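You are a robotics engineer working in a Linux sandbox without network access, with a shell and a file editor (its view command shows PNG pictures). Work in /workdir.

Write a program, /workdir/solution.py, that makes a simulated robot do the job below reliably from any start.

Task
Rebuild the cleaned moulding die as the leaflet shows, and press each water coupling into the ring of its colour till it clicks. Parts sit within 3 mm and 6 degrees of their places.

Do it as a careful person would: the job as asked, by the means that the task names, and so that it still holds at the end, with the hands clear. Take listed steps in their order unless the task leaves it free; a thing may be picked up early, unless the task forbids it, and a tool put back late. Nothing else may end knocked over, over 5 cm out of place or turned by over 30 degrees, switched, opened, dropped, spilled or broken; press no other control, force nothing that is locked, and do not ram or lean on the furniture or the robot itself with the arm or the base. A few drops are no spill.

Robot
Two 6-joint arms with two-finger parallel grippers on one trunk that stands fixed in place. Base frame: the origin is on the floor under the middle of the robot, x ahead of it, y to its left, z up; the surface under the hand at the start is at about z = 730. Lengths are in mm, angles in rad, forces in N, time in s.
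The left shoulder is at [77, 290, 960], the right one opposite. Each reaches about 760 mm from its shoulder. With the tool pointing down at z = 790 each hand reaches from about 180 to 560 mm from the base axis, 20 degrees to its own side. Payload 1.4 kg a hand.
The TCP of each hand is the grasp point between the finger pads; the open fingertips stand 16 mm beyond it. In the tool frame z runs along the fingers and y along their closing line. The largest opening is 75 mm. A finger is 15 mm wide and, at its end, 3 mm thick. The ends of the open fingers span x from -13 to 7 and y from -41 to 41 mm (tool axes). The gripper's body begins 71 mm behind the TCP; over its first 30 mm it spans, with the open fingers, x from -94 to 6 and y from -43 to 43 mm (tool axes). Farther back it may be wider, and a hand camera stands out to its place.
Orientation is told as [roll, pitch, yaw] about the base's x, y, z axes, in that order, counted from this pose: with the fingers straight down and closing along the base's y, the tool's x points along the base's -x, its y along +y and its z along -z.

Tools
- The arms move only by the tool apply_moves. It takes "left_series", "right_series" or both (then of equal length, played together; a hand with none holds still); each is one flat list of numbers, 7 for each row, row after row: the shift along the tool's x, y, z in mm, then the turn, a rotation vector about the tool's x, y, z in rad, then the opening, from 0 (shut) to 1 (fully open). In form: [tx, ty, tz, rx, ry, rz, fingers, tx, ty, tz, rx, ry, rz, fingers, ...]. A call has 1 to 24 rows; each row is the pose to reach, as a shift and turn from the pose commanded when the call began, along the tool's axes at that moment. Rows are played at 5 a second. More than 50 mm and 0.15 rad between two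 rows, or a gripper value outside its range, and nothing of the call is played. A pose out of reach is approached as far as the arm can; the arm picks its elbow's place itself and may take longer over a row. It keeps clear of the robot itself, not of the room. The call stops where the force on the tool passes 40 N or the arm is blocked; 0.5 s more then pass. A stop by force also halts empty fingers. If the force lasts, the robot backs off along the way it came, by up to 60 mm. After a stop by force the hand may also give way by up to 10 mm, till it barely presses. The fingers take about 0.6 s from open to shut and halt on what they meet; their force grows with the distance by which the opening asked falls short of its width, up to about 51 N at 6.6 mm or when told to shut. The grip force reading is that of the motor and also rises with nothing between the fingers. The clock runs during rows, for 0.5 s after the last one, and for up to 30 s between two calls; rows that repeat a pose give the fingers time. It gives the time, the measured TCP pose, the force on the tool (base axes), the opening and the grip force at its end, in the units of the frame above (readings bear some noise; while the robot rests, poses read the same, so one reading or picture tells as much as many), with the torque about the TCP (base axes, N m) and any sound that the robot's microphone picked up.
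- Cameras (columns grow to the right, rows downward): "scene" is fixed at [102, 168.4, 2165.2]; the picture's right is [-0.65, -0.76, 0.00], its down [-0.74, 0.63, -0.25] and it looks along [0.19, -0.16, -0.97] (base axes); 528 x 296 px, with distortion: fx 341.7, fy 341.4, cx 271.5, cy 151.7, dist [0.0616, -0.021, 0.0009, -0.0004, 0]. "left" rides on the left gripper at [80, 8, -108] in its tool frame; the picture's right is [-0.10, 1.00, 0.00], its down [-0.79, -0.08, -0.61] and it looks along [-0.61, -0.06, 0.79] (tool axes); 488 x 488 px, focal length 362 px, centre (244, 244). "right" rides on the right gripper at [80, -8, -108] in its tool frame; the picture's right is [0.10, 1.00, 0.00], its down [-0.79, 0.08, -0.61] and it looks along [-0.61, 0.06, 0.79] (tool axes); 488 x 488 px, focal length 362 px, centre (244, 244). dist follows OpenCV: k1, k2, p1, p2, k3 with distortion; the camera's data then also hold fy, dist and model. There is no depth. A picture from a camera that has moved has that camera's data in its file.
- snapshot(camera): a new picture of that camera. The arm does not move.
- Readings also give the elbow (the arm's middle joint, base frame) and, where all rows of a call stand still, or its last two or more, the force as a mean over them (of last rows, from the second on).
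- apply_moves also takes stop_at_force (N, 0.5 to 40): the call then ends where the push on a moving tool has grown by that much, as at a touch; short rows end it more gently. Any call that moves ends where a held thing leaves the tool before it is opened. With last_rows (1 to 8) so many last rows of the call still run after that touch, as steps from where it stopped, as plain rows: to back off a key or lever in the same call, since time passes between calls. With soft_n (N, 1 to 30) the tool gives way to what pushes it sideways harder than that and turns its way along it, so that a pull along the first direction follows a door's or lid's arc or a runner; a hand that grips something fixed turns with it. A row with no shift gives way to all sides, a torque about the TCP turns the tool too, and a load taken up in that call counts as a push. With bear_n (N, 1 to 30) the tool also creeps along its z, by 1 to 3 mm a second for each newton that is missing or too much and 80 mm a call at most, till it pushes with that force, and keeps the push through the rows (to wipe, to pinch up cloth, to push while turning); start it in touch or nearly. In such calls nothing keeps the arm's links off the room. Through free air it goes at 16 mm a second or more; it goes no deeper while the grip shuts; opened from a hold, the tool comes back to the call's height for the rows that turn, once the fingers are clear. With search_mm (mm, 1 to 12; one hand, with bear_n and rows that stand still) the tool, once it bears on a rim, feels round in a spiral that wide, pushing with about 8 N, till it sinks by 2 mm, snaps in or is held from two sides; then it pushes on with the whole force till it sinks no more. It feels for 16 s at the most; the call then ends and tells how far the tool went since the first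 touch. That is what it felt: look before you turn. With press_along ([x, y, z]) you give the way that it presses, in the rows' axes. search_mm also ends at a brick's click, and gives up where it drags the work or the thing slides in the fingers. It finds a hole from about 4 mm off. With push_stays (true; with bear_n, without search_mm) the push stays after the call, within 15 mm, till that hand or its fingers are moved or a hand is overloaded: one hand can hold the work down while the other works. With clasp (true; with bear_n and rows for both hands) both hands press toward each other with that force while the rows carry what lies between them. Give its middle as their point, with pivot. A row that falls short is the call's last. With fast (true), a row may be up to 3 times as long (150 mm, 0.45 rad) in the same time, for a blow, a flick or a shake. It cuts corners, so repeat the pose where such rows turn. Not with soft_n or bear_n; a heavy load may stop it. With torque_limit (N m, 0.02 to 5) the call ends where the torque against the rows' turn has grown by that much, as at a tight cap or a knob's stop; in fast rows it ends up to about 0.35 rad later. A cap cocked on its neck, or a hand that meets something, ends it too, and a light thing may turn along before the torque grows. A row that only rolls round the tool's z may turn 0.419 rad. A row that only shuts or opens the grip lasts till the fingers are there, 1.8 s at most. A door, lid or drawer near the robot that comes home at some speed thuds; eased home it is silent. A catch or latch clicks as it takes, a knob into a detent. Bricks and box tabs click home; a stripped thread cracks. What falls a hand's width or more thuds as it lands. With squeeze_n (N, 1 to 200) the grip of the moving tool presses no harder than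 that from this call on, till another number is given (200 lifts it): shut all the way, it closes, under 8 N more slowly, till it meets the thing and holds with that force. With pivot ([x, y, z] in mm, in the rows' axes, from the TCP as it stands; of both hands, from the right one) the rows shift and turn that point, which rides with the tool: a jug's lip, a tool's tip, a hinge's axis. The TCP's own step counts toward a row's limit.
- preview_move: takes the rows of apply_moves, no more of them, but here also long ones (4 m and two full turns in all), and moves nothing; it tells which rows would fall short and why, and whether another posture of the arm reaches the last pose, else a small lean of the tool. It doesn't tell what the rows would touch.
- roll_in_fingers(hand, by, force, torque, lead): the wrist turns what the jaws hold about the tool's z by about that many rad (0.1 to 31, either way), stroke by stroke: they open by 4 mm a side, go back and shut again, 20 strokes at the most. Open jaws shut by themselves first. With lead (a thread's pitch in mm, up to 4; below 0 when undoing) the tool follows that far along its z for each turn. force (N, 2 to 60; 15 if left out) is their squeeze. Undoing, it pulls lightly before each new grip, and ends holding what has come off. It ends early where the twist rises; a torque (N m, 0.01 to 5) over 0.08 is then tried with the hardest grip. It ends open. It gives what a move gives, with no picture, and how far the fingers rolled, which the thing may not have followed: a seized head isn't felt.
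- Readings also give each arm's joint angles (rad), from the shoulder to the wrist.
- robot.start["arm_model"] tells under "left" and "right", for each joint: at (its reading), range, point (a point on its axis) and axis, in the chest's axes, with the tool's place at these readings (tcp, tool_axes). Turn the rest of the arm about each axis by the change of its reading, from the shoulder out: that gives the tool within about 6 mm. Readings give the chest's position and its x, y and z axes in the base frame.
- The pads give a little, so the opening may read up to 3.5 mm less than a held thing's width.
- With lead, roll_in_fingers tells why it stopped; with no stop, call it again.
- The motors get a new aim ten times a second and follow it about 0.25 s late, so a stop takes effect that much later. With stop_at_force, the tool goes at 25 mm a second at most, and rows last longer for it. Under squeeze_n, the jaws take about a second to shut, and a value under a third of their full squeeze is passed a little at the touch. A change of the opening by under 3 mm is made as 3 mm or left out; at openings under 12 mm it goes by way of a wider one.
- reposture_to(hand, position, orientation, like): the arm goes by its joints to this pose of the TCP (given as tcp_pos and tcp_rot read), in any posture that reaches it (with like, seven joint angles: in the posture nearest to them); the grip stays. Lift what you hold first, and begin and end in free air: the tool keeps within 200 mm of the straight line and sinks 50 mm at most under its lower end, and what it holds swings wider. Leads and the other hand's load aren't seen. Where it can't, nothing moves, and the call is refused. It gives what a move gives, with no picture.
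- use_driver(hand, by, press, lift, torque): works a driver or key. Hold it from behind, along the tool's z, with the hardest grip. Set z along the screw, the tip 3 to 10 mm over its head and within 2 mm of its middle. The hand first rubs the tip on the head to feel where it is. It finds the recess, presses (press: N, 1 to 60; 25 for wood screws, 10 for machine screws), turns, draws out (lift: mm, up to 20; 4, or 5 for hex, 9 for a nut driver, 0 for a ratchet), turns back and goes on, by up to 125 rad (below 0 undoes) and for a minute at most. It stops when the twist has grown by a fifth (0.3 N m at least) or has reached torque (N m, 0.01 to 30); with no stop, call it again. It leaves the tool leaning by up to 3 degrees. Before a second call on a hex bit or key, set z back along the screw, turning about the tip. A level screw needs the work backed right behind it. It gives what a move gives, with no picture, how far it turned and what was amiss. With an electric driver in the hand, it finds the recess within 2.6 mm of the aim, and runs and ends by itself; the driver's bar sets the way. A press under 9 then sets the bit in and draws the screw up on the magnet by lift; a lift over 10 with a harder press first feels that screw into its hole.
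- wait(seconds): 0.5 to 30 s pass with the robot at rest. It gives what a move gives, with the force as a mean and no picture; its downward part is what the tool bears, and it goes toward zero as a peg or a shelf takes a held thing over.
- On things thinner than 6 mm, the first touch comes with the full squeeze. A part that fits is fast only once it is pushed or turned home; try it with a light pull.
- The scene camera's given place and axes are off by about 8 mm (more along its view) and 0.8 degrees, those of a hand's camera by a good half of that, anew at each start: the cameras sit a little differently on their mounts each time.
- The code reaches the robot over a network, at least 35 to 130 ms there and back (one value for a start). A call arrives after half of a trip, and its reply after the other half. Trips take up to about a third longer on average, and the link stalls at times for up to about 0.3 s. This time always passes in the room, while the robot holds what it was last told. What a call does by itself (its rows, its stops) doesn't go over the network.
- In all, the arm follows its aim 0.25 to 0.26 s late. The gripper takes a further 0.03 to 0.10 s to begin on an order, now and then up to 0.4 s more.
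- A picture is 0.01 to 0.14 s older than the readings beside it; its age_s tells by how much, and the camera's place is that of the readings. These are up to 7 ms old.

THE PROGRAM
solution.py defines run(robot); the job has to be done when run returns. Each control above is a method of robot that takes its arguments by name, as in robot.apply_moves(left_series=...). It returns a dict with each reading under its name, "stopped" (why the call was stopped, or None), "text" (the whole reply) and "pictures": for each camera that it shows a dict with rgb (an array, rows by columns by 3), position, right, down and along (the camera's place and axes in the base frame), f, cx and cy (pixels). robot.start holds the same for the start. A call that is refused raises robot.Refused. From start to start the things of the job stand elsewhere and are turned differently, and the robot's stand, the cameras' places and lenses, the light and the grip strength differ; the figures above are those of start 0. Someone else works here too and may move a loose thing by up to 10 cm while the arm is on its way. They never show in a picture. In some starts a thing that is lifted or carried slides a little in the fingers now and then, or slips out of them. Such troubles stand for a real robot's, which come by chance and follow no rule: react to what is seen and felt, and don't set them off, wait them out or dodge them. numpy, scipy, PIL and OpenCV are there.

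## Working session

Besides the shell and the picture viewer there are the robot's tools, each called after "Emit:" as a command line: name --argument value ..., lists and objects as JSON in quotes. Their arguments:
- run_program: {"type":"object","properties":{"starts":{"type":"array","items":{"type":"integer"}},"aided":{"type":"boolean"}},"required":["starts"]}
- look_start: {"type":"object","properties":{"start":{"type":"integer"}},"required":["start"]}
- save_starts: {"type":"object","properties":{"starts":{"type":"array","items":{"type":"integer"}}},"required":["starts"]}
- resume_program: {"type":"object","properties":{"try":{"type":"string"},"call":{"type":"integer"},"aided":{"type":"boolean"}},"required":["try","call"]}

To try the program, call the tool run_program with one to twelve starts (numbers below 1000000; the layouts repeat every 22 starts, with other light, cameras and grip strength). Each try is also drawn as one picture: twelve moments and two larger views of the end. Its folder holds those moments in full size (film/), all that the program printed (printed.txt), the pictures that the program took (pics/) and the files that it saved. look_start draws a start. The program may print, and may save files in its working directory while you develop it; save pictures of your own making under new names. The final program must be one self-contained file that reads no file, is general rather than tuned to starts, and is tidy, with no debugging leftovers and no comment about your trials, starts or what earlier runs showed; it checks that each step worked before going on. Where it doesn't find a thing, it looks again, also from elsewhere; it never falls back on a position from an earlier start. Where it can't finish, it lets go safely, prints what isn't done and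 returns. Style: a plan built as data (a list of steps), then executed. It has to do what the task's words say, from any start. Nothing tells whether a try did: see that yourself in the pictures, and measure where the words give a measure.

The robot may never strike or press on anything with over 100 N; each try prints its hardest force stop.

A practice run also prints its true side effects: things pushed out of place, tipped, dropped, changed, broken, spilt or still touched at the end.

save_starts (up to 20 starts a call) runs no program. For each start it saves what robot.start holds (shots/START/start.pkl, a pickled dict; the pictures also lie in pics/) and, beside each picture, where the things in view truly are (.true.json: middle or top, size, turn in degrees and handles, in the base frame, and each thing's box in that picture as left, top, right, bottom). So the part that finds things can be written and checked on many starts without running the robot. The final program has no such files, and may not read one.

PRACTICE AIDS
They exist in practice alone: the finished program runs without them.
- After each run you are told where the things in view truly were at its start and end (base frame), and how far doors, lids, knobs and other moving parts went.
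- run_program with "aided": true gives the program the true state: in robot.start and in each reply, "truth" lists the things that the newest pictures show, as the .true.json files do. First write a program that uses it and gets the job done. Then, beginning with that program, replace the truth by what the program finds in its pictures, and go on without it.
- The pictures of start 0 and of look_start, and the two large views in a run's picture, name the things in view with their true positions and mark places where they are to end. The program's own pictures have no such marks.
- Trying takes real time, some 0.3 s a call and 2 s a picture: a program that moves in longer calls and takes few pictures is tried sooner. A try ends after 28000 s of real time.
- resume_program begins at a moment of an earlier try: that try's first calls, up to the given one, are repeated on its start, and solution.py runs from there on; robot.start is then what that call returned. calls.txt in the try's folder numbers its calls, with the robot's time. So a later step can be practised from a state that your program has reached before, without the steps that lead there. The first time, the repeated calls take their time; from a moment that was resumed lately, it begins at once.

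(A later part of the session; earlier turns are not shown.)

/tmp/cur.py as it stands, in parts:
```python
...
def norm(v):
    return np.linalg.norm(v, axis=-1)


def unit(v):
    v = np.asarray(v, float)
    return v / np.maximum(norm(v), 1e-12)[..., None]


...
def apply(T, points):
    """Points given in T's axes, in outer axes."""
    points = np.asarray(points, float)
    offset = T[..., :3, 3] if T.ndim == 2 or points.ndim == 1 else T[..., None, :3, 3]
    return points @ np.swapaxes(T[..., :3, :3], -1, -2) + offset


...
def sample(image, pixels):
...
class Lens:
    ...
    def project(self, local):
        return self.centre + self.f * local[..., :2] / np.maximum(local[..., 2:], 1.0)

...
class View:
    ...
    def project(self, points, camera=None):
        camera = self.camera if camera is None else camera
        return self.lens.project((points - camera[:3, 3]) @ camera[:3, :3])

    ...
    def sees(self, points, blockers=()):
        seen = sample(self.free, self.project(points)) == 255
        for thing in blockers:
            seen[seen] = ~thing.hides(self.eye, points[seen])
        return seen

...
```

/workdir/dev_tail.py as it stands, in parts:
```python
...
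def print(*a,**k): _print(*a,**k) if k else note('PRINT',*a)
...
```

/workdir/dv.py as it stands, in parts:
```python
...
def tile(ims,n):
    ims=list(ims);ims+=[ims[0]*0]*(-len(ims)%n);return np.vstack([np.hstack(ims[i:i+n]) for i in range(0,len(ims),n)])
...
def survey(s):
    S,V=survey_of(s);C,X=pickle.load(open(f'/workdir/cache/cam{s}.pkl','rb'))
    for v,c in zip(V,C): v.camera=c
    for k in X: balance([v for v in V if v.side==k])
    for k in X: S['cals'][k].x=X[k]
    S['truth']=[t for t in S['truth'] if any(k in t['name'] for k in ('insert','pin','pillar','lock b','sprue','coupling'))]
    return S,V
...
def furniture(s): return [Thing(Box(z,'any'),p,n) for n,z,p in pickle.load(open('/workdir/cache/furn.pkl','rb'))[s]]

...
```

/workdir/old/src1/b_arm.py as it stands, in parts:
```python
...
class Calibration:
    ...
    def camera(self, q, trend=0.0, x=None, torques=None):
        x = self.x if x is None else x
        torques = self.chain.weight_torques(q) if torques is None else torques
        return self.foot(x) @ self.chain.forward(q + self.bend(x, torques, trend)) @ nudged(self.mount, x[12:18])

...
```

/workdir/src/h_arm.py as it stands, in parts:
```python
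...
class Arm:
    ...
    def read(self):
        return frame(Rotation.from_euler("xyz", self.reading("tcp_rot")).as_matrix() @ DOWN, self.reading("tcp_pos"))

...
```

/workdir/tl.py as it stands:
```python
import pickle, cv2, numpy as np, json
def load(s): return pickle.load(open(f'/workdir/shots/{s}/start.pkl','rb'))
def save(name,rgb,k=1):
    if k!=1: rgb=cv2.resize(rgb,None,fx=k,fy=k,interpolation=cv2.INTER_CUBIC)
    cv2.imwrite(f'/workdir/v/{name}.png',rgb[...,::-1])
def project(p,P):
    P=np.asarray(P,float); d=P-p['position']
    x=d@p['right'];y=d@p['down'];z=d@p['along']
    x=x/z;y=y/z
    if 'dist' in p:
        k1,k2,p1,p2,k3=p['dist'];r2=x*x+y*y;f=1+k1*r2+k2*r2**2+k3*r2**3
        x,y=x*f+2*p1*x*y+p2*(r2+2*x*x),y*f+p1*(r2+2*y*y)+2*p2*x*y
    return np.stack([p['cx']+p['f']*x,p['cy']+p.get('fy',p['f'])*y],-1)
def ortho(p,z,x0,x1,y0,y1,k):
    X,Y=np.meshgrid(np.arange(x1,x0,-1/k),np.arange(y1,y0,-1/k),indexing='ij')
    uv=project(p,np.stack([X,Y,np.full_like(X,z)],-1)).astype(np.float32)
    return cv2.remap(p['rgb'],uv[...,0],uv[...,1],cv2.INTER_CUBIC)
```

```bash
cd /workdir && cat src/f_view.py src/g_fit.py src/g_votes.py
```

```text
# ----------------------------------------------------------------- pictures

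def picture_frame(picture):
    axes = np.c_[picture["right"], picture["down"], picture["along"]]
    return frame(nearest_rotation(axes), picture["position"])


def sample(image, pixels):
    pixels = np.asarray(pixels, np.float32)
    flat = pixels.reshape(-1, 2)
    count = len(flat)
    grid = np.concatenate([flat, np.zeros((-count % 512 or 512, 2), np.float32)]).reshape(-1, 512, 2)
    values = cv2.remap(image, grid, None, cv2.INTER_LINEAR)
    return values.reshape((-1,) + image.shape[2:])[:count].reshape(pixels.shape[:-1] + image.shape[2:])


class Lens:
    """A hand camera's optics, and which of its pixels the hand leaves free."""

    def __init__(self, picture):
        self.f, self.centre = picture["f"], np.array([picture["cx"], picture["cy"]], float)
        self.size, self.gain = np.shape(picture["rgb"])[:2], np.ones(3)

    def project(self, local):
        return self.centre + self.f * local[..., :2] / np.maximum(local[..., 2:], 1.0)

    def free(self, mount, gap, front_only=False):
        mask = np.zeros(self.size, np.uint8)
        mask[3:-3, 3:-3] = 1
        for patch in hand_cover(gap, front_only):
            pixels = np.clip(self.project(apply(inv(mount), patch)), -3000, 3000)
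            cv2.fillConvexPoly(mask, cv2.convexHull(np.rint(pixels).astype(np.int32)), 0)
        return 255 * cv2.erode(mask, np.ones((3, 3) if front_only else (7, 7), np.uint8))


class View:
    """A hand camera's picture with the camera's frame in the world."""

    def __init__(self, rgb, lens, camera, free):
        self.rgb, self.lens, self.camera, self.free = rgb, lens, camera, free
        self.logarithm = (4000 * np.log(self.smooth() + 25)).astype(np.uint16)

    def smooth(self):
        return cv2.GaussianBlur(np.asarray(self.rgb, np.float32), (0, 0), 0.8)

    def tones(self, pixels):
        return sample(self.logarithm, pixels) * np.float32(0.01)

    @property
    def eye(self):
        return self.camera[:3, 3]

    def project(self, points, camera=None):
        camera = self.camera if camera is None else camera
        return self.lens.project((points - camera[:3, 3]) @ camera[:3, :3])

    def rays(self, pixels):
        flat = (np.asarray(pixels, float) - self.lens.centre) / self.lens.f
        return unit(np.concatenate([flat, np.ones_like(flat[..., :1])], -1)) @ self.camera[:3, :3].T

    def ground(self, pixels, z):
        rays = self.rays(pixels)
        return self.eye + rays * ((z - self.eye[2]) / np.minimum(rays[..., 2], -1e-3))[..., None]

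    def sees(self, points, blockers=()):
        seen = sample(self.free, self.project(points)) == 255
        for thing in blockers:
            seen[seen] = ~thing.hides(self.eye, points[seen])
        return seen

    def normals(self, points, tangents):
        pixels = self.project(points)
        along = unit(self.project(points + 0.1 * tangents) - pixels)
        return pixels, np.c_[along[:, 1], -along[:, 0]]

    def edges(self, pixels, normals, reach, least=1.0):
        """For each pixel, the offset along its normal to the likeliest edge, and its strength."""
        offsets = np.arange(-reach - 1, reach + 1.01, 0.5)
        across = pixels[:, None] + normals[:, None] * offsets[:, None]
        side = (normals[:, ::-1] * [-1, 1])[:, None]
        profile = self.tones([across + k * side for k in (-1.2, 0, 1.2)]).mean(0)
        slope = norm(profile[:, 2:] - profile[:, :-2])
        before, here, after = slope[:, :-2], slope[:, 1:-1], slope[:, 2:]
        peaks = (here >= before) & (here > after) & (here > least)
        merit = peaks * np.sqrt(np.minimum(here, 12)) * np.exp(-0.5 * (offsets[2:-2] / (0.8 * reach)) ** 2)
        pick = np.arange(len(pixels)), merit.argmax(1)
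        a, b, c = before[pick], here[pick], after[pick]
        found = offsets[2:-2][pick[1]] + 0.25 * (a - c) / np.minimum(a - 2 * b + c, -1e-6)
        return np.where(peaks[pick], found, 0.0), b * peaks[pick]

    def slopes(self, points, normals, pivot):
        """How far pixels move along their normals when the points are nudged about a pivot."""
        R = self.camera[:3, :3]
        local = (points - self.eye) @ R
        depth = local[:, 2:]
        pull = np.c_[normals, -(normals * local[:, :2]).sum(1, keepdims=True) / depth] * self.lens.f / depth
        pull = pull @ R.T
        return np.c_[pull, cross(points - pivot, pull)]


def robust_step(J, offsets, scale, stiffness, drift, noise=0.5):
    """The nudge that explains the offsets, outliers aside, against a prior; and its information."""
    x = np.zeros(J.shape[1])
    for _ in range(6):
        weights = 1 / (1 + ((offsets - J @ x) / scale) ** 2) ** 2 / noise ** 2
        information = (J.T * weights) @ J + stiffness
        x = np.linalg.solve(information, (J.T * weights) @ offsets - stiffness @ drift)
    return x, information


def align_camera(view, outline, reaches, spread=(15.0, 0.08), blockers=()):
    """Moves the view's camera till the outline lies on edges: (points matched, share, covariance)."""
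    points, tangents = outline
    first = view.camera
    stiffness = np.diag(np.repeat(spread, 3) ** -2.0)
    for reach in reaches:
        seen = view.sees(points, blockers)
        if seen.sum() < 20:
            return 0, 0.0, None
        pixels, normals = view.normals(points[seen], tangents[seen])
        offsets, strength = view.edges(pixels, normals, reach, 1.5)
        J = -view.slopes(points[seen], normals, view.eye)
        found = strength > 0
        x, information = robust_step(J[found], offsets[found], reach / 2.5, stiffness, difference(view.camera, first))
        view.camera = nudged(view.camera, x)
    matched = found & (np.abs(offsets - J @ x) < 0.6)
    return int(matched.sum()), float(matched.mean()), np.linalg.inv(information)


def colour_spots(view):
    hue, saturation, value = np.moveaxis(cv2.cvtColor(view.smooth() / 255, cv2.COLOR_RGB2HSV), -1, 0)
    masks = {"blue": (hue > 205) & (hue < 255) & (saturation > 0.3),
             "red": ((hue < 16) | (hue > 340)) & (saturation > 0.42),
             "yellow": (hue > 44) & (hue < 80) & (saturation > 0.38)}
    spots = []
    for colour, mask in masks.items():
        count, _, stats, middles = cv2.connectedComponentsWithStats((mask & (value > 0.22)).astype(np.uint8))
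        spots += [(colour, middles[i]) for i in range(1, count) if 30 < stats[i, 4] < 9000]
    return spots


def find_die(view):
    """Corrects a camera frame whose height and tilt are roughly right; gives the covariance, or None."""
    marks = RINGS + [("yellow", *LABEL)]
    wanted = np.array([complex(x, y) for _, x, y in marks])
    spots = colour_spots(view)
    places = np.array([complex(*view.ground(pixel, 0.0)[:2]) for _, pixel in spots])
    alike = [[i for i, spot in enumerate(spots) if spot[0] == mark[0]] for mark in marks]
    guesses = {}
    for a, b in ((0, 1), (1, 2), (2, 3), (0, 2), (1, 3)):
        for i, j in ((i, j) for i in alike[a] for j in alike[b] if i != j):
            ratio = (places[j] - places[i]) / (wanted[b] - wanted[a])
            if not 0.6 < abs(ratio) < 1.6:
                continue
            pairs = []
            for k, options in enumerate(alike):
                misses = np.abs(places[options] - places[i] - ratio * (wanted[k] - wanted[a]))
                if options and misses.min() < (45 if k == 4 else 11):
                    pairs.append((k, options[misses.argmin()]))
            if len(pairs) >= 3:
                guesses[tuple(pairs)] = np.angle(ratio), places[i] - ratio * wanted[a]
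    first, best = view.camera, (0, None, view.camera)
    for pairs, (angle, origin) in sorted(guesses.items(), key=lambda g: -len(g[0]))[:6]:
        rough = inv(frame(turn(EZ * angle), [origin.real, origin.imag, 0])) @ first
        points = np.array([[*marks[k][1:], 0.0] for k, _ in pairs])
        pixels = np.array([spots[i][1] for _, i in pairs])
        x = least_squares(lambda x: np.r_[(view.project(points, nudged(rough, x)) - pixels).ravel() / 2,
                                          x / [80, 80, 15, 0.1, 0.1, 0.3]],
                          np.zeros(6), loss="soft_l1", x_scale=[1, 1, 1, 0.004, 0.004, 0.004]).x
        view.camera = nudged(rough, x)
        count, share, covariance = align_camera(view, die_outline(), (14, 10, 7, 5, 3, 2, 2))
        if share > 0.5 and count > max(best[0], 150):
            best = count, covariance, view.camera
    view.camera = best[2]
    return best[1]



# ------------------------------------------------------------- finding parts

def best_views(views, thing, blockers, count):
    """The views that show most of a thing, and most sharply."""
    points = apply(thing.pose, thing.shape.core[0][::5])
    worth = np.array([view.sees(points).mean() / norm(view.eye - thing.middle) for view in views])
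    order = [i for i in np.argsort(-worth)[:2 * count] if worth[i] > 0]
    for i in order:
        worth[i] = views[i].sees(points, in_the_way(views[i], thing, blockers)).mean() / norm(views[i].eye - thing.middle)
    return [views[i] for i in sorted(order, key=lambda i: -worth[i])[:count] if worth[i] > 0]


def in_the_way(view, thing, blockers):
    """The blockers that come near the line of sight to a thing."""
    line_of_sight = thing.middle + steps(0, 1, 0.03)[:, None] ** 2 * (view.eye - thing.middle)
    return [b for b in blockers if b is not thing and b.distance(line_of_sight).min() < thing.shape.reach + 8]


def fit_thing(thing, views, blockers, reaches, spread):
    """Moves a thing till its outline lies on edges in the views: (points matched, share, covariance)."""
    first, stiffness = thing.pose, np.diag(np.asarray(spread, float) ** -2)
    hiding = [in_the_way(view, thing, blockers) for view in views]
    for reach in reaches:
        rows = []
        for view, others in zip(views, hiding):
            points, tangents = thing.outline(view.eye)
            seen = view.sees(points, others)
            if seen.sum() > 5:
                pixels, normals = view.normals(points[seen], tangents[seen])
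                tolerance = np.full(len(pixels), max(0.7, 0.45 * view.lens.f / norm(view.eye - thing.middle)))
                rows.append((view.slopes(points[seen], normals, thing.middle), *view.edges(pixels, normals, reach, 1.5), tolerance))
        if not rows:
            return 0, 0.0, None
        J, offsets, strength, tolerance = joined(rows)
        found = strength > 0
        x, information = robust_step(J[found], offsets[found], reach / 2.5, stiffness, difference(thing.pose, first), 1.0)
        thing.pose = nudged(thing.pose, x)
    matched = found & (np.abs(offsets - J @ x) < tolerance)
    return int(matched.sum()), float(matched.mean()), np.linalg.inv(information)


def scan(thing, views, blockers, turns, shifts):
    """Of a thing's pose turned and shifted in these ways, the one whose outline lies best on edges."""
    scores = np.zeros((len(turns), len(shifts)))
    poses = frame(turns @ thing.pose[:3, :3], thing.middle)
    for view in views:
        others, weight = in_the_way(view, thing, blockers), 200 / norm(view.eye - thing.middle)
        moves = view.project(thing.middle + shifts) - view.project(thing.middle)
        for pose, score in zip(poses, scores):
            points, tangents = (column[::2] for column in Thing(thing.shape, pose).outline(view.eye))
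            seen = view.sees(points, others)
            if seen.sum() > 5:
                pixels, normals = view.normals(points[seen], tangents[seen])
                sides = [view.tones(moves[:, None] + pixels + k * normals) for k in (-1.7, 1.7)]
                score += weight * (np.sqrt(np.minimum(norm(sides[0] - sides[1]), 20)) - 1.5).sum(1)
    i, j = np.unravel_index(scores.argmax(), scores.shape)
    return shifted(poses[i], shifts[j])


# ------------------------------------------------------- colours seen in space

UNSEEN, FLOOR, OTHER = 0, 1, 2
COLOURS = {"grey": 3, "black": 4, "brass": 5, "copper": 6, "red": 7, "blue": 8}
MAT_COLOUR = np.array([68, 90, 95.5])
TINTS = [(FLOOR, -0.25, 0.06), (FLOOR, 0.15, -0.27), (FLOOR, 0.19, -0.36), (FLOOR, -0.34, -0.2), (3, -0.04, -0.02),
         (5, 0.17, -0.7), (5, -0.05, -0.65), (6, 0.45, -0.42), (7, 0.9, -0.15), (8, -0.35, 0.45)]


def balance(views):
    """Sets the colour gain of the views' camera from the mat."""
    x, y = combinations(steps(-180, 120, 10), steps(-410, 410, 10))
    points = np.c_[x, y, 0 * x + MAT]
    seen = [sample(view.smooth(), view.project(points[view.sees(points, [DIE] + RACKS)])) for view in views]
    views[0].lens.gain = MAT_COLOUR / np.median(np.vstack(seen), 0)


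def patch(view, points, margin):
    """The pixels that a convex set of points covers, with a margin of so many."""
    mask, local = np.zeros(view.lens.size, np.uint8), apply(inv(view.camera), points)
    local = local[local[:, 2] > 20]
    if len(local) > 2:
        cv2.fillConvexPoly(mask, cv2.convexHull(np.rint(view.lens.project(local)).astype(np.int32)), 1)
    return (cv2.dilate if margin > 0 else cv2.erode)(mask, np.ones((2 * abs(margin) + 1,) * 2, np.uint8)) > 0


def labels(view, known):
    """Each pixel's colour. On a known thing its own colours count for nothing, unless they stand out from a grey top."""
    rgb = view.smooth() * view.lens.gain.astype(np.float32)
    tone = np.log(rgb + 8)
    red, blue = tone[..., 0] - tone[..., 1], tone[..., 2] - tone[..., 1]
    nearest = np.argmin([(red - a) ** 2 + (blue - b) ** 2 for _, a, b in TINTS], 0)
    label = np.array([tint[0] for tint in TINTS], np.uint8)[nearest]
    label[(rgb.max(-1) < 46) & (label <= COLOURS["grey"])] = COLOURS["black"]
    relief, tops = np.full(view.lens.size, 128, np.uint8), {}
    for thing in (thing for thing in known if thing is DIE or thing.name == "steel insert"):
        rim = thing.shape.edges[0]
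        top = tops[thing] = patch(view, apply(thing.pose, rim[rim[:, 2] == thing.shape.half[2]]), -3) & (view.free > 0)
        for _, (mouth, _) in MOUTHS if thing is DIE else ():
            top &= ~patch(view, mouth, 3)
        if top.any():
            relief[top] = np.clip(128 + 50 * (tone[top, 1] - np.median(tone[top, 1])), 0, 255)
    odd = cv2.absdiff(relief, cv2.medianBlur(relief, 71)) > 4
    for thing in known:
        own = [i for name, i in COLOURS.items() if {name, "any"} & set(thing.shape.core[1])]
        covered = patch(view, apply(thing.pose, thing.shape.edges[0]), 2) & ~(odd & tops.get(thing, False))
        label[covered & np.isin(label, own)] = OTHER
    return label * (view.free > 0)


def strokes(view, known):
    """For each pixel: a matrix that tells how well a direction in space runs along an edge that no known thing explains."""
    tone, explained = view.logarithm.mean(-1, dtype=np.float32) / 800, np.zeros(view.lens.size, np.uint8)
    for points, tangents in [landmarks()] + [thing.outline(view.eye) for thing in known]:
        ends = view.project(points[:, None] + tangents[:, None] * [[-2.5], [2.5]])[view.sees(points, known)]
        cv2.polylines(explained, np.rint(ends).astype(np.int32), False, 1, 4)
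    busy = [thing for thing in known if isinstance(thing.shape, Turned) or thing.name == "leaflet"]
    for points in PRINTS + [apply(thing.pose, thing.shape.edges[0]) for thing in busy]:
        explained |= patch(view, points, 0)
    slope = np.dstack([cv2.Sobel(tone, -1, 1, 0), cv2.Sobel(tone, -1, 0, 1)])
    weight = (explained == 0) * (view.free > 0) / (norm(slope) ** 2 + 1)
    rays = view.rays(np.indices(view.lens.size).T)
    along = cross(rays, slope @ view.camera[:3, :2].T)
    across = cross(rays, along)
    matrices = along[..., None] * along[..., None, :] - across[..., None] * across[..., None, :]
    return cv2.GaussianBlur(np.float32(weight[..., None] * matrices.reshape(*view.lens.size, 9)), (0, 0), 1.3)


class Grid:
    """Cells of space between two corners."""

    def __init__(self, low, high, pitch):
        self.low, self.pitch = np.array(low, float), pitch
        self.size = np.ceil((np.array(high) - low) / pitch).astype(int) + 1

    def cells(self, points):
        index = np.clip(np.rint((points - self.low) / self.pitch).astype(int), 0, self.size - 1)
        return index[..., 2], index[..., 0], index[..., 1]

    def layer(self, k, view, image):
        """What a view's image shows in one layer of cells, and which of them are neither too near nor too far."""
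        f, (cx, cy), (x, y) = view.lens.f, view.lens.centre, np.ogrid[:self.size[0], :self.size[1]]
        P = np.array([[f, 0, cx], [0, f, cy], [0, 0, 1]]) @ inv(view.camera)[:3]
        H = np.c_[P[:, 1] * self.pitch, P[:, 0] * self.pitch, P @ [*self.low[:2], self.low[2] + k * self.pitch, 1]]
        depth = H[2, 0] * y + (H[2, 1] * x + H[2, 2])
        seen = cv2.warpPerspective(image, H, depth.shape[::-1], flags=cv2.WARP_INVERSE_MAP | cv2.INTER_NEAREST)
        return seen, (depth > 40) & (depth < 520)


class Grain(Grid):
    """For each cell round the die and the racks, where grey tells nothing: which way unexplained edges run there."""

    BOUNDS = [-140, -400, MAT], [110, 390, 100]

    def __init__(self, views, low, high, pitch, known):
        super().__init__(np.clip(low, *self.BOUNDS), np.clip(high, *self.BOUNDS), pitch)
        self.matrices = np.zeros((*self.size[[2, 0, 1]], 9), np.float32)
        counts = np.ones(self.size[[2, 0, 1]], np.float32)
        for view in views:
            image = np.dstack([strokes(view, known), np.float32(view.free > 0)])
            for k in range(self.size[2]):
                seen, near = self.layer(k, view, image)
                self.matrices[k] += seen[..., :9] * near[..., None]
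                counts[k] += seen[..., 9] * near
        self.matrices /= counts[..., None]

    def promise(self, shape):
        """From above: where the shape may be."""
        return 2 * cv2.blur(np.array([norm(layer) for layer in self.matrices]).max(0), (int(shape.half[0] * 1.2) | 1,) * 2)

    def agreement(self, shape, poses):
        """How well the grain follows a block's edges, or runs along a round part and not past it."""
        def along(points, tangents):
            tangents = tangents @ np.swapaxes(poses[..., :3, :3], -1, -2)
            matrices = self.matrices[self.cells(apply(poses, points))].reshape(*poses.shape[:-2], -1, 3, 3)
            return np.einsum("...i,...ij,...j", tangents, matrices, tangents).mean(-1)

        if isinstance(shape, Box):
            return 3 * along(*[column[::4] for column in shape.edges])
        return 1.6 * along(shape.core[0][::2], EZ[None]) - 0.7 * np.maximum(along(shape.beyond, EZ[None]), 0)


class Votes(Grid):
    """For each cell of space and each colour: how well the views agree that the colour is there."""

    def __init__(self, views, low, high, pitch, known=()):
        super().__init__(low, high, pitch)
        self.share = {name: np.zeros(self.size[[2, 0, 1]], np.float16) for name in [*COLOURS, "floor"]}
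        bits = np.uint64(1) << np.arange(9, dtype=np.uint64) * np.uint64(7)
        bits[UNSEEN] = 0
        labelled = [labels(view, [*known, *BACKDROPS]) for view in views]
        for k in range(self.size[2]):
            packed = sum(bits[np.multiply(*self.layer(k, view, label))] for view, label in zip(views, labelled))
            counts = [np.uint8(packed >> np.uint64(7 * i) & np.uint64(127)) for i in range(9)]
            rest = 0.3 * sum(counts) + 1.2 * counts[FLOOR] + 1
            for name, i in COLOURS.items():
                self.share[name][k] = counts[i] / (0.7 * counts[i] + rest)
            self.share["floor"][k] = counts[FLOOR] / (sum(counts) + 0.5)

    def promise(self, shape):
        """From above: where the shape may be."""
        colour = max(set(shape.core[1]) - {"brass"} or {"brass"})
        return cv2.blur(self.share[colour].max(0).astype(np.float32), (2 * int(shape.half.min() / 4) + 1,) * 2)

    def agreement(self, shape, poses):
        """How well a shape at each pose is filled with its colours and has none of them round it."""
        scores = []
        for colour in set(shape.core[1]):
            inner, outer = (self.share[colour][self.cells(apply(poses, points[np.array(names) == colour]))]
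                            for points, names in (shape.core, shape.halo))
            scores.append(inner.mean(-1, dtype=np.float32) - outer.mean(-1, dtype=np.float32))
        return (np.min(scores, 0) + np.mean(scores, 0)) / 2


def find_face(votes, width, height, xs, ys, headings):
    """The frame at the foot of a wide thing's near face, x pointing into it, and how clearly it stands out."""
    inner = [[5, y, 0] for y in steps(8 - width / 2, width / 2 - 8, 30)]
    outer = [[-5, y, 0] for _, y, _ in inner]
    for x, side in zip(*combinations(steps(5, 45, 4), [-1, 1])):
        inner.append([x, side * (width / 2 - 5), height])
        outer.append([x, side * (width / 2 + 5), height])
    x, y, heading = combinations(xs, ys, headings)
    faces = frame(about(EZ, heading), np.c_[x, y, 0 * x + TABLE])

    def floor(points):
        return np.concatenate([votes.share["floor"][votes.cells(apply(some, points))].mean(1)
                               for some in np.array_split(faces, len(faces) // 2000 + 1)])

    contrast = floor(outer) - floor(inner)
    return faces[contrast.argmax()], contrast.max()


def find_furniture(views):
    """The leaflet on its stand behind the mat and the case beside it, as far as they are there."""
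    votes = Votes(views, [-300, -720, TABLE + 1], [420, 720, TABLE + 31], 3.0)
    wanted = [("leaflet", Box((297, 420, 4), "any"), frame(turn(-LEAFLET_TILT * EY), [3, 0, 5]) @ frame(p=[148.5, 0, -2]),
               0, steps(120, 340, 4), steps(-400, 400, 5), steps(-0.4, 0.4, 0.025)),
              ("case", Box((226, 306, 30), "any"), frame(p=[113, 0, 15]),
               30, steps(-140, 70, 5), steps(-560, -425, 4), steps(-0.3, 0.3, 0.025) - np.pi / 2)]
    found = []
    for name, shape, offset, *ranges in wanted:
        face, contrast = find_face(votes, 2 * shape.half[1], *ranges)
        if contrast > 0.15:
            found.append(Thing(shape, face @ offset, name))
            fit_thing(found[-1], views, [DIE], (12, 9, 7, 5, 3, 2), [8, 8, 0.3, 0.001, 0.001, 0.02])
    return found
```

```bash
cd /workdir && cat > unused.py <<'E'
import ast,glob,re,collections
src=''.join(open(f).read() for f in sorted(glob.glob('src/[a-w]_*.py')))
t=ast.parse(src)
loads=collections.Counter()
for n in ast.walk(t):
    if isinstance(n,ast.Name) and isinstance(n.ctx,ast.Load): loads[n.id]+=1
    if isinstance(n,ast.Attribute) and isinstance(n.ctx,ast.Load): loads[n.attr]+=1
defs=set()
for n in ast.walk(t):
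    if isinstance(n,(ast.FunctionDef,ast.ClassDef)): defs.add(n.name)
    if isinstance(n,ast.Name) and isinstance(n.ctx,ast.Store): defs.add(n.id)
    if isinstance(n,ast.Attribute) and isinstance(n.ctx,ast.Store): defs.add(n.attr)
    if isinstance(n,(ast.Import,ast.ImportFrom)): defs|={(a.asname or a.name).split('.')[0] for a in n.names}
print('unused',sorted(d for d in defs if not loads[d] and not d.startswith('_')))
for f in ast.walk(t):
    if isinstance(f,ast.FunctionDef):
        L={n.id for n in ast.walk(f) if isinstance(n,ast.Name) and isinstance(n.ctx,ast.Load)}
        S={n.id for n in ast.walk(f) if isinstance(n,ast.Name) and isinstance(n.ctx,ast.Store)}|{a.arg for a in f.args.args}
        u=S-L-{'_','self','cls'}
        if u: print('  local',f.name,u)
# optional params never passed
calls=collections.defaultdict(list)
for n in ast.walk(t):
    if isinstance(n,ast.Call): calls[n.func.id if isinstance(n.func,ast.Name) else getattr(n.func,'attr','')].append(n)
for c in [t]+[c for c in ast.walk(t) if isinstance(c,ast.ClassDef)]:
  for f in c.body:
    if isinstance(f,ast.FunctionDef) and f.args.defaults:
        args=[a.arg for a in f.args.args if a.arg not in('self','cls')];name=c.name if f.name=='__init__' else f.name
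        for i in range(len(args)-len(f.args.defaults),len(args)):
            p=[len(k.args)>i or any(isinstance(a,ast.Starred) for a in k.args) or any(w.arg==args[i] for w in k.keywords) for k in calls[name]]
            if not any(p): print('  never passed',name,args[i])
            elif all(p): print('  always passed',name,args[i])
import builtins
allnames=defs|{a.arg for n in ast.walk(t) if isinstance(n,ast.arguments) for a in n.args+([n.vararg] if n.vararg else [])}|{n.name for n in ast.walk(t) if isinstance(n,ast.ExceptHandler)}|set(dir(builtins))
print('undefined',{n.id for n in ast.walk(t) if isinstance(n,ast.Name)}-allnames)
L=src.split('\n');print(len(L),'lines; >120:',sum(len(l)>120 for l in L),'max',max(map(len,L)))
E
python3 unused.py
```

```text
unused ['run', 'score', 'swing', 'wrap']
  local scan {'score'}
  never passed wrap period
  always passed tool_axes lean
  never passed standing name
  never passed tour earlier
  always passed span shrink
  never passed Votes known
  always passed find hints
  never passed grip rows
  always passed can_reach least
  always passed parts without
undefined set()
2376 lines; >120: 25 max 132
```

```bash
cd /workdir && cp -r src old/src_028b && awk 'length>120{print FILENAME":"FNR": "$0}' src/*.py; grep -n "wrap(\|swing(" *.py | head
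```

```text
src/c_solids.py:54:         points = np.column_stack(combinations(*[np.linspace(2.5 - h, h - 2.5, n) for h, n in zip(self.half, (4, 4, 3))]))
src/c_solids.py:115:         self.halo = self.painted(np.vstack([circle(0, 0, z, self.radius(z) + 3.5, 5)[0] for z in levels] + [self.beyond]))
src/d_parts.py:15:                    (28, 4.5, "brass"), (34, 4.5, "brass"), (34, 5.5, "brass"), (37, 5.5, "brass"), (38, 4.5, "brass")], 2.5)
src/g_fit.py:11:         worth[i] = views[i].sees(points, in_the_way(views[i], thing, blockers)).mean() / norm(views[i].eye - thing.middle)
src/g_fit.py:33:                 rows.append((view.slopes(points[seen], normals, thing.middle), *view.edges(pixels, normals, reach, 1.5), tolerance))
src/g_fit.py:38:         x, information = robust_step(J[found], offsets[found], reach / 2.5, stiffness, difference(thing.pose, first), 1.0)
src/g_votes.py:30:     """Each pixel's colour. On a known thing its own colours count for nothing, unless they stand out from a grey top."""
src/g_votes.py:54:     """For each pixel: a matrix that tells how well a direction in space runs along an edge that no known thing explains."""
src/g_votes.py:111:         return 2 * cv2.blur(np.array([norm(layer) for layer in self.matrices]).max(0), (int(shape.half[0] * 1.2) | 1,) * 2)
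src/g_votes.py:178:     wanted = [("leaflet", Box((297, 420, 4), "any"), frame(turn(-LEAFLET_TILT * EY), [3, 0, 5]) @ frame(p=[148.5, 0, -2]),
src/g_wsearch.py:154:             if (part.merit > (0.37 if expected else 0.5) and sum(c.name == part.name for c in chosen) < wanted.count(part.name)
src/h_arm.py:49:         self.refused, self.failed = [], []              # frames that were not reached, and those at which a grip went wrong
src/h_arm.py:117:                                                     lambda trend, step: np.clip(trend + step, -1, 1), initial=self.trend)))
src/i_look.py:8:     index, distance, yaw, lean, roll = combinations(np.arange(len(targets)), distances, np.linspace(-1.5, 1.5, 9), leans, rolls)
src/i_look.py:21:     sharp = (sample(arm.lens.free(arm.cal.mount(), OPENING), arm.lens.project(local * [1.08, 1.08, 1])) > 0) * (local[..., 2] > 60)
src/j_grips.py:215:         takes.append(np.minimum.reduceat(np.where(exact[:, None], risks + taking(poses, grips), np.inf), firsts) + CARRY)
src/k_bench.py:33:             count, share, _ = fit_thing(trial, best_views(views, part, others, 5), others, (3, 2), [1, 1, 1, 0.02, 0.02, 0.04])
src/k_bench.py:44:         count, share, covariance = align_camera(view, landmarks([part.middle for part in self.fitted]), reaches, spread, blockers)
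src/k_bench.py:69:             turns, shifts, spread = np.eye(3)[None], steps(-1, place.depth, 0.7)[:, None] * EZ, [0.4, 0.4, 2, 0.01, 0.01, 0.02]
src/k_bench.py:85:             count, share, _ = fit_thing(trial, [view], others, (5, 4, 3, 2, 2), [4, 4, 0.4, part.wobble, part.wobble, 0.1])
src/k_bench.py:89:         trials = [Thing(SHAPES[name], pose, name) for name, pose in [(part.name, part.pose)] + twins(part) if name == part.name]
src/k_bench.py:108:     """A fit from the thing's pose, and the best fit from scans over turns and shifts: each (pose, share of edges seen)."""
src/l_job.py:91:         fingers = View(np.mean([view.rgb for view in views], 0), arm.lens, arm.cal.mount(), np.full(arm.lens.size, 255, np.uint8))
src/l_job.py:102:         return [self.bench.look(arm) for tool in tour(arm, tools, spots, self.bench.heights(), count) if self.go(arm, tool)]
src/l_job.py:236:             elif arm.go(shifted(hover, max(70 - (hover @ arm.cal.mount())[2, 3], 0) * EZ), self.heights(part), 0, load.points):
solution.py:34:def wrap(angle, period=2 * np.pi):
solution.py:94:def swing(a, b):
```

```bash
cd /workdir && ulimit -v 2500000; export OMP_NUM_THREADS=1; cat > t37.py <<'E'
exec(open('dv.py').read())
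ims=[]
for s in range(20):
    S,V=survey(s);F=[f for f in furniture(s) if f.name=='leaflet']
    if not F: print(s,'none');continue
    f=F[0];x,y=np.meshgrid(np.arange(148,-148,-1.1),np.arange(210,-210,-1.1),indexing='ij');P=apply(f.pose,np.stack([x,y,0*x+2],-1).reshape(-1,3))
    best=np.zeros(len(P));im=np.zeros((len(P),3),np.uint8)
    for v in V:
        w=v.sees(P)*np.abs(unit(v.eye-P)@f.pose[:3,2])/norm(v.eye-P)*((P-v.eye)@v.camera[:3,2]>0);m=w>best;im[m]=sample(np.asarray(v.rgb),v.project(P[m])) if m.any() else 0;best[m]=w[m]
    im=im.reshape(x.shape+(3,));cv2.putText(im,str(s),(4,16),0,.6,(255,0,0),2);ims.append(im)
save('t',tile(ims,4))
E
time python3 t37.py
```

```text
real	0m11.888s
user	0m10.513s
sys	0m0.894s
```

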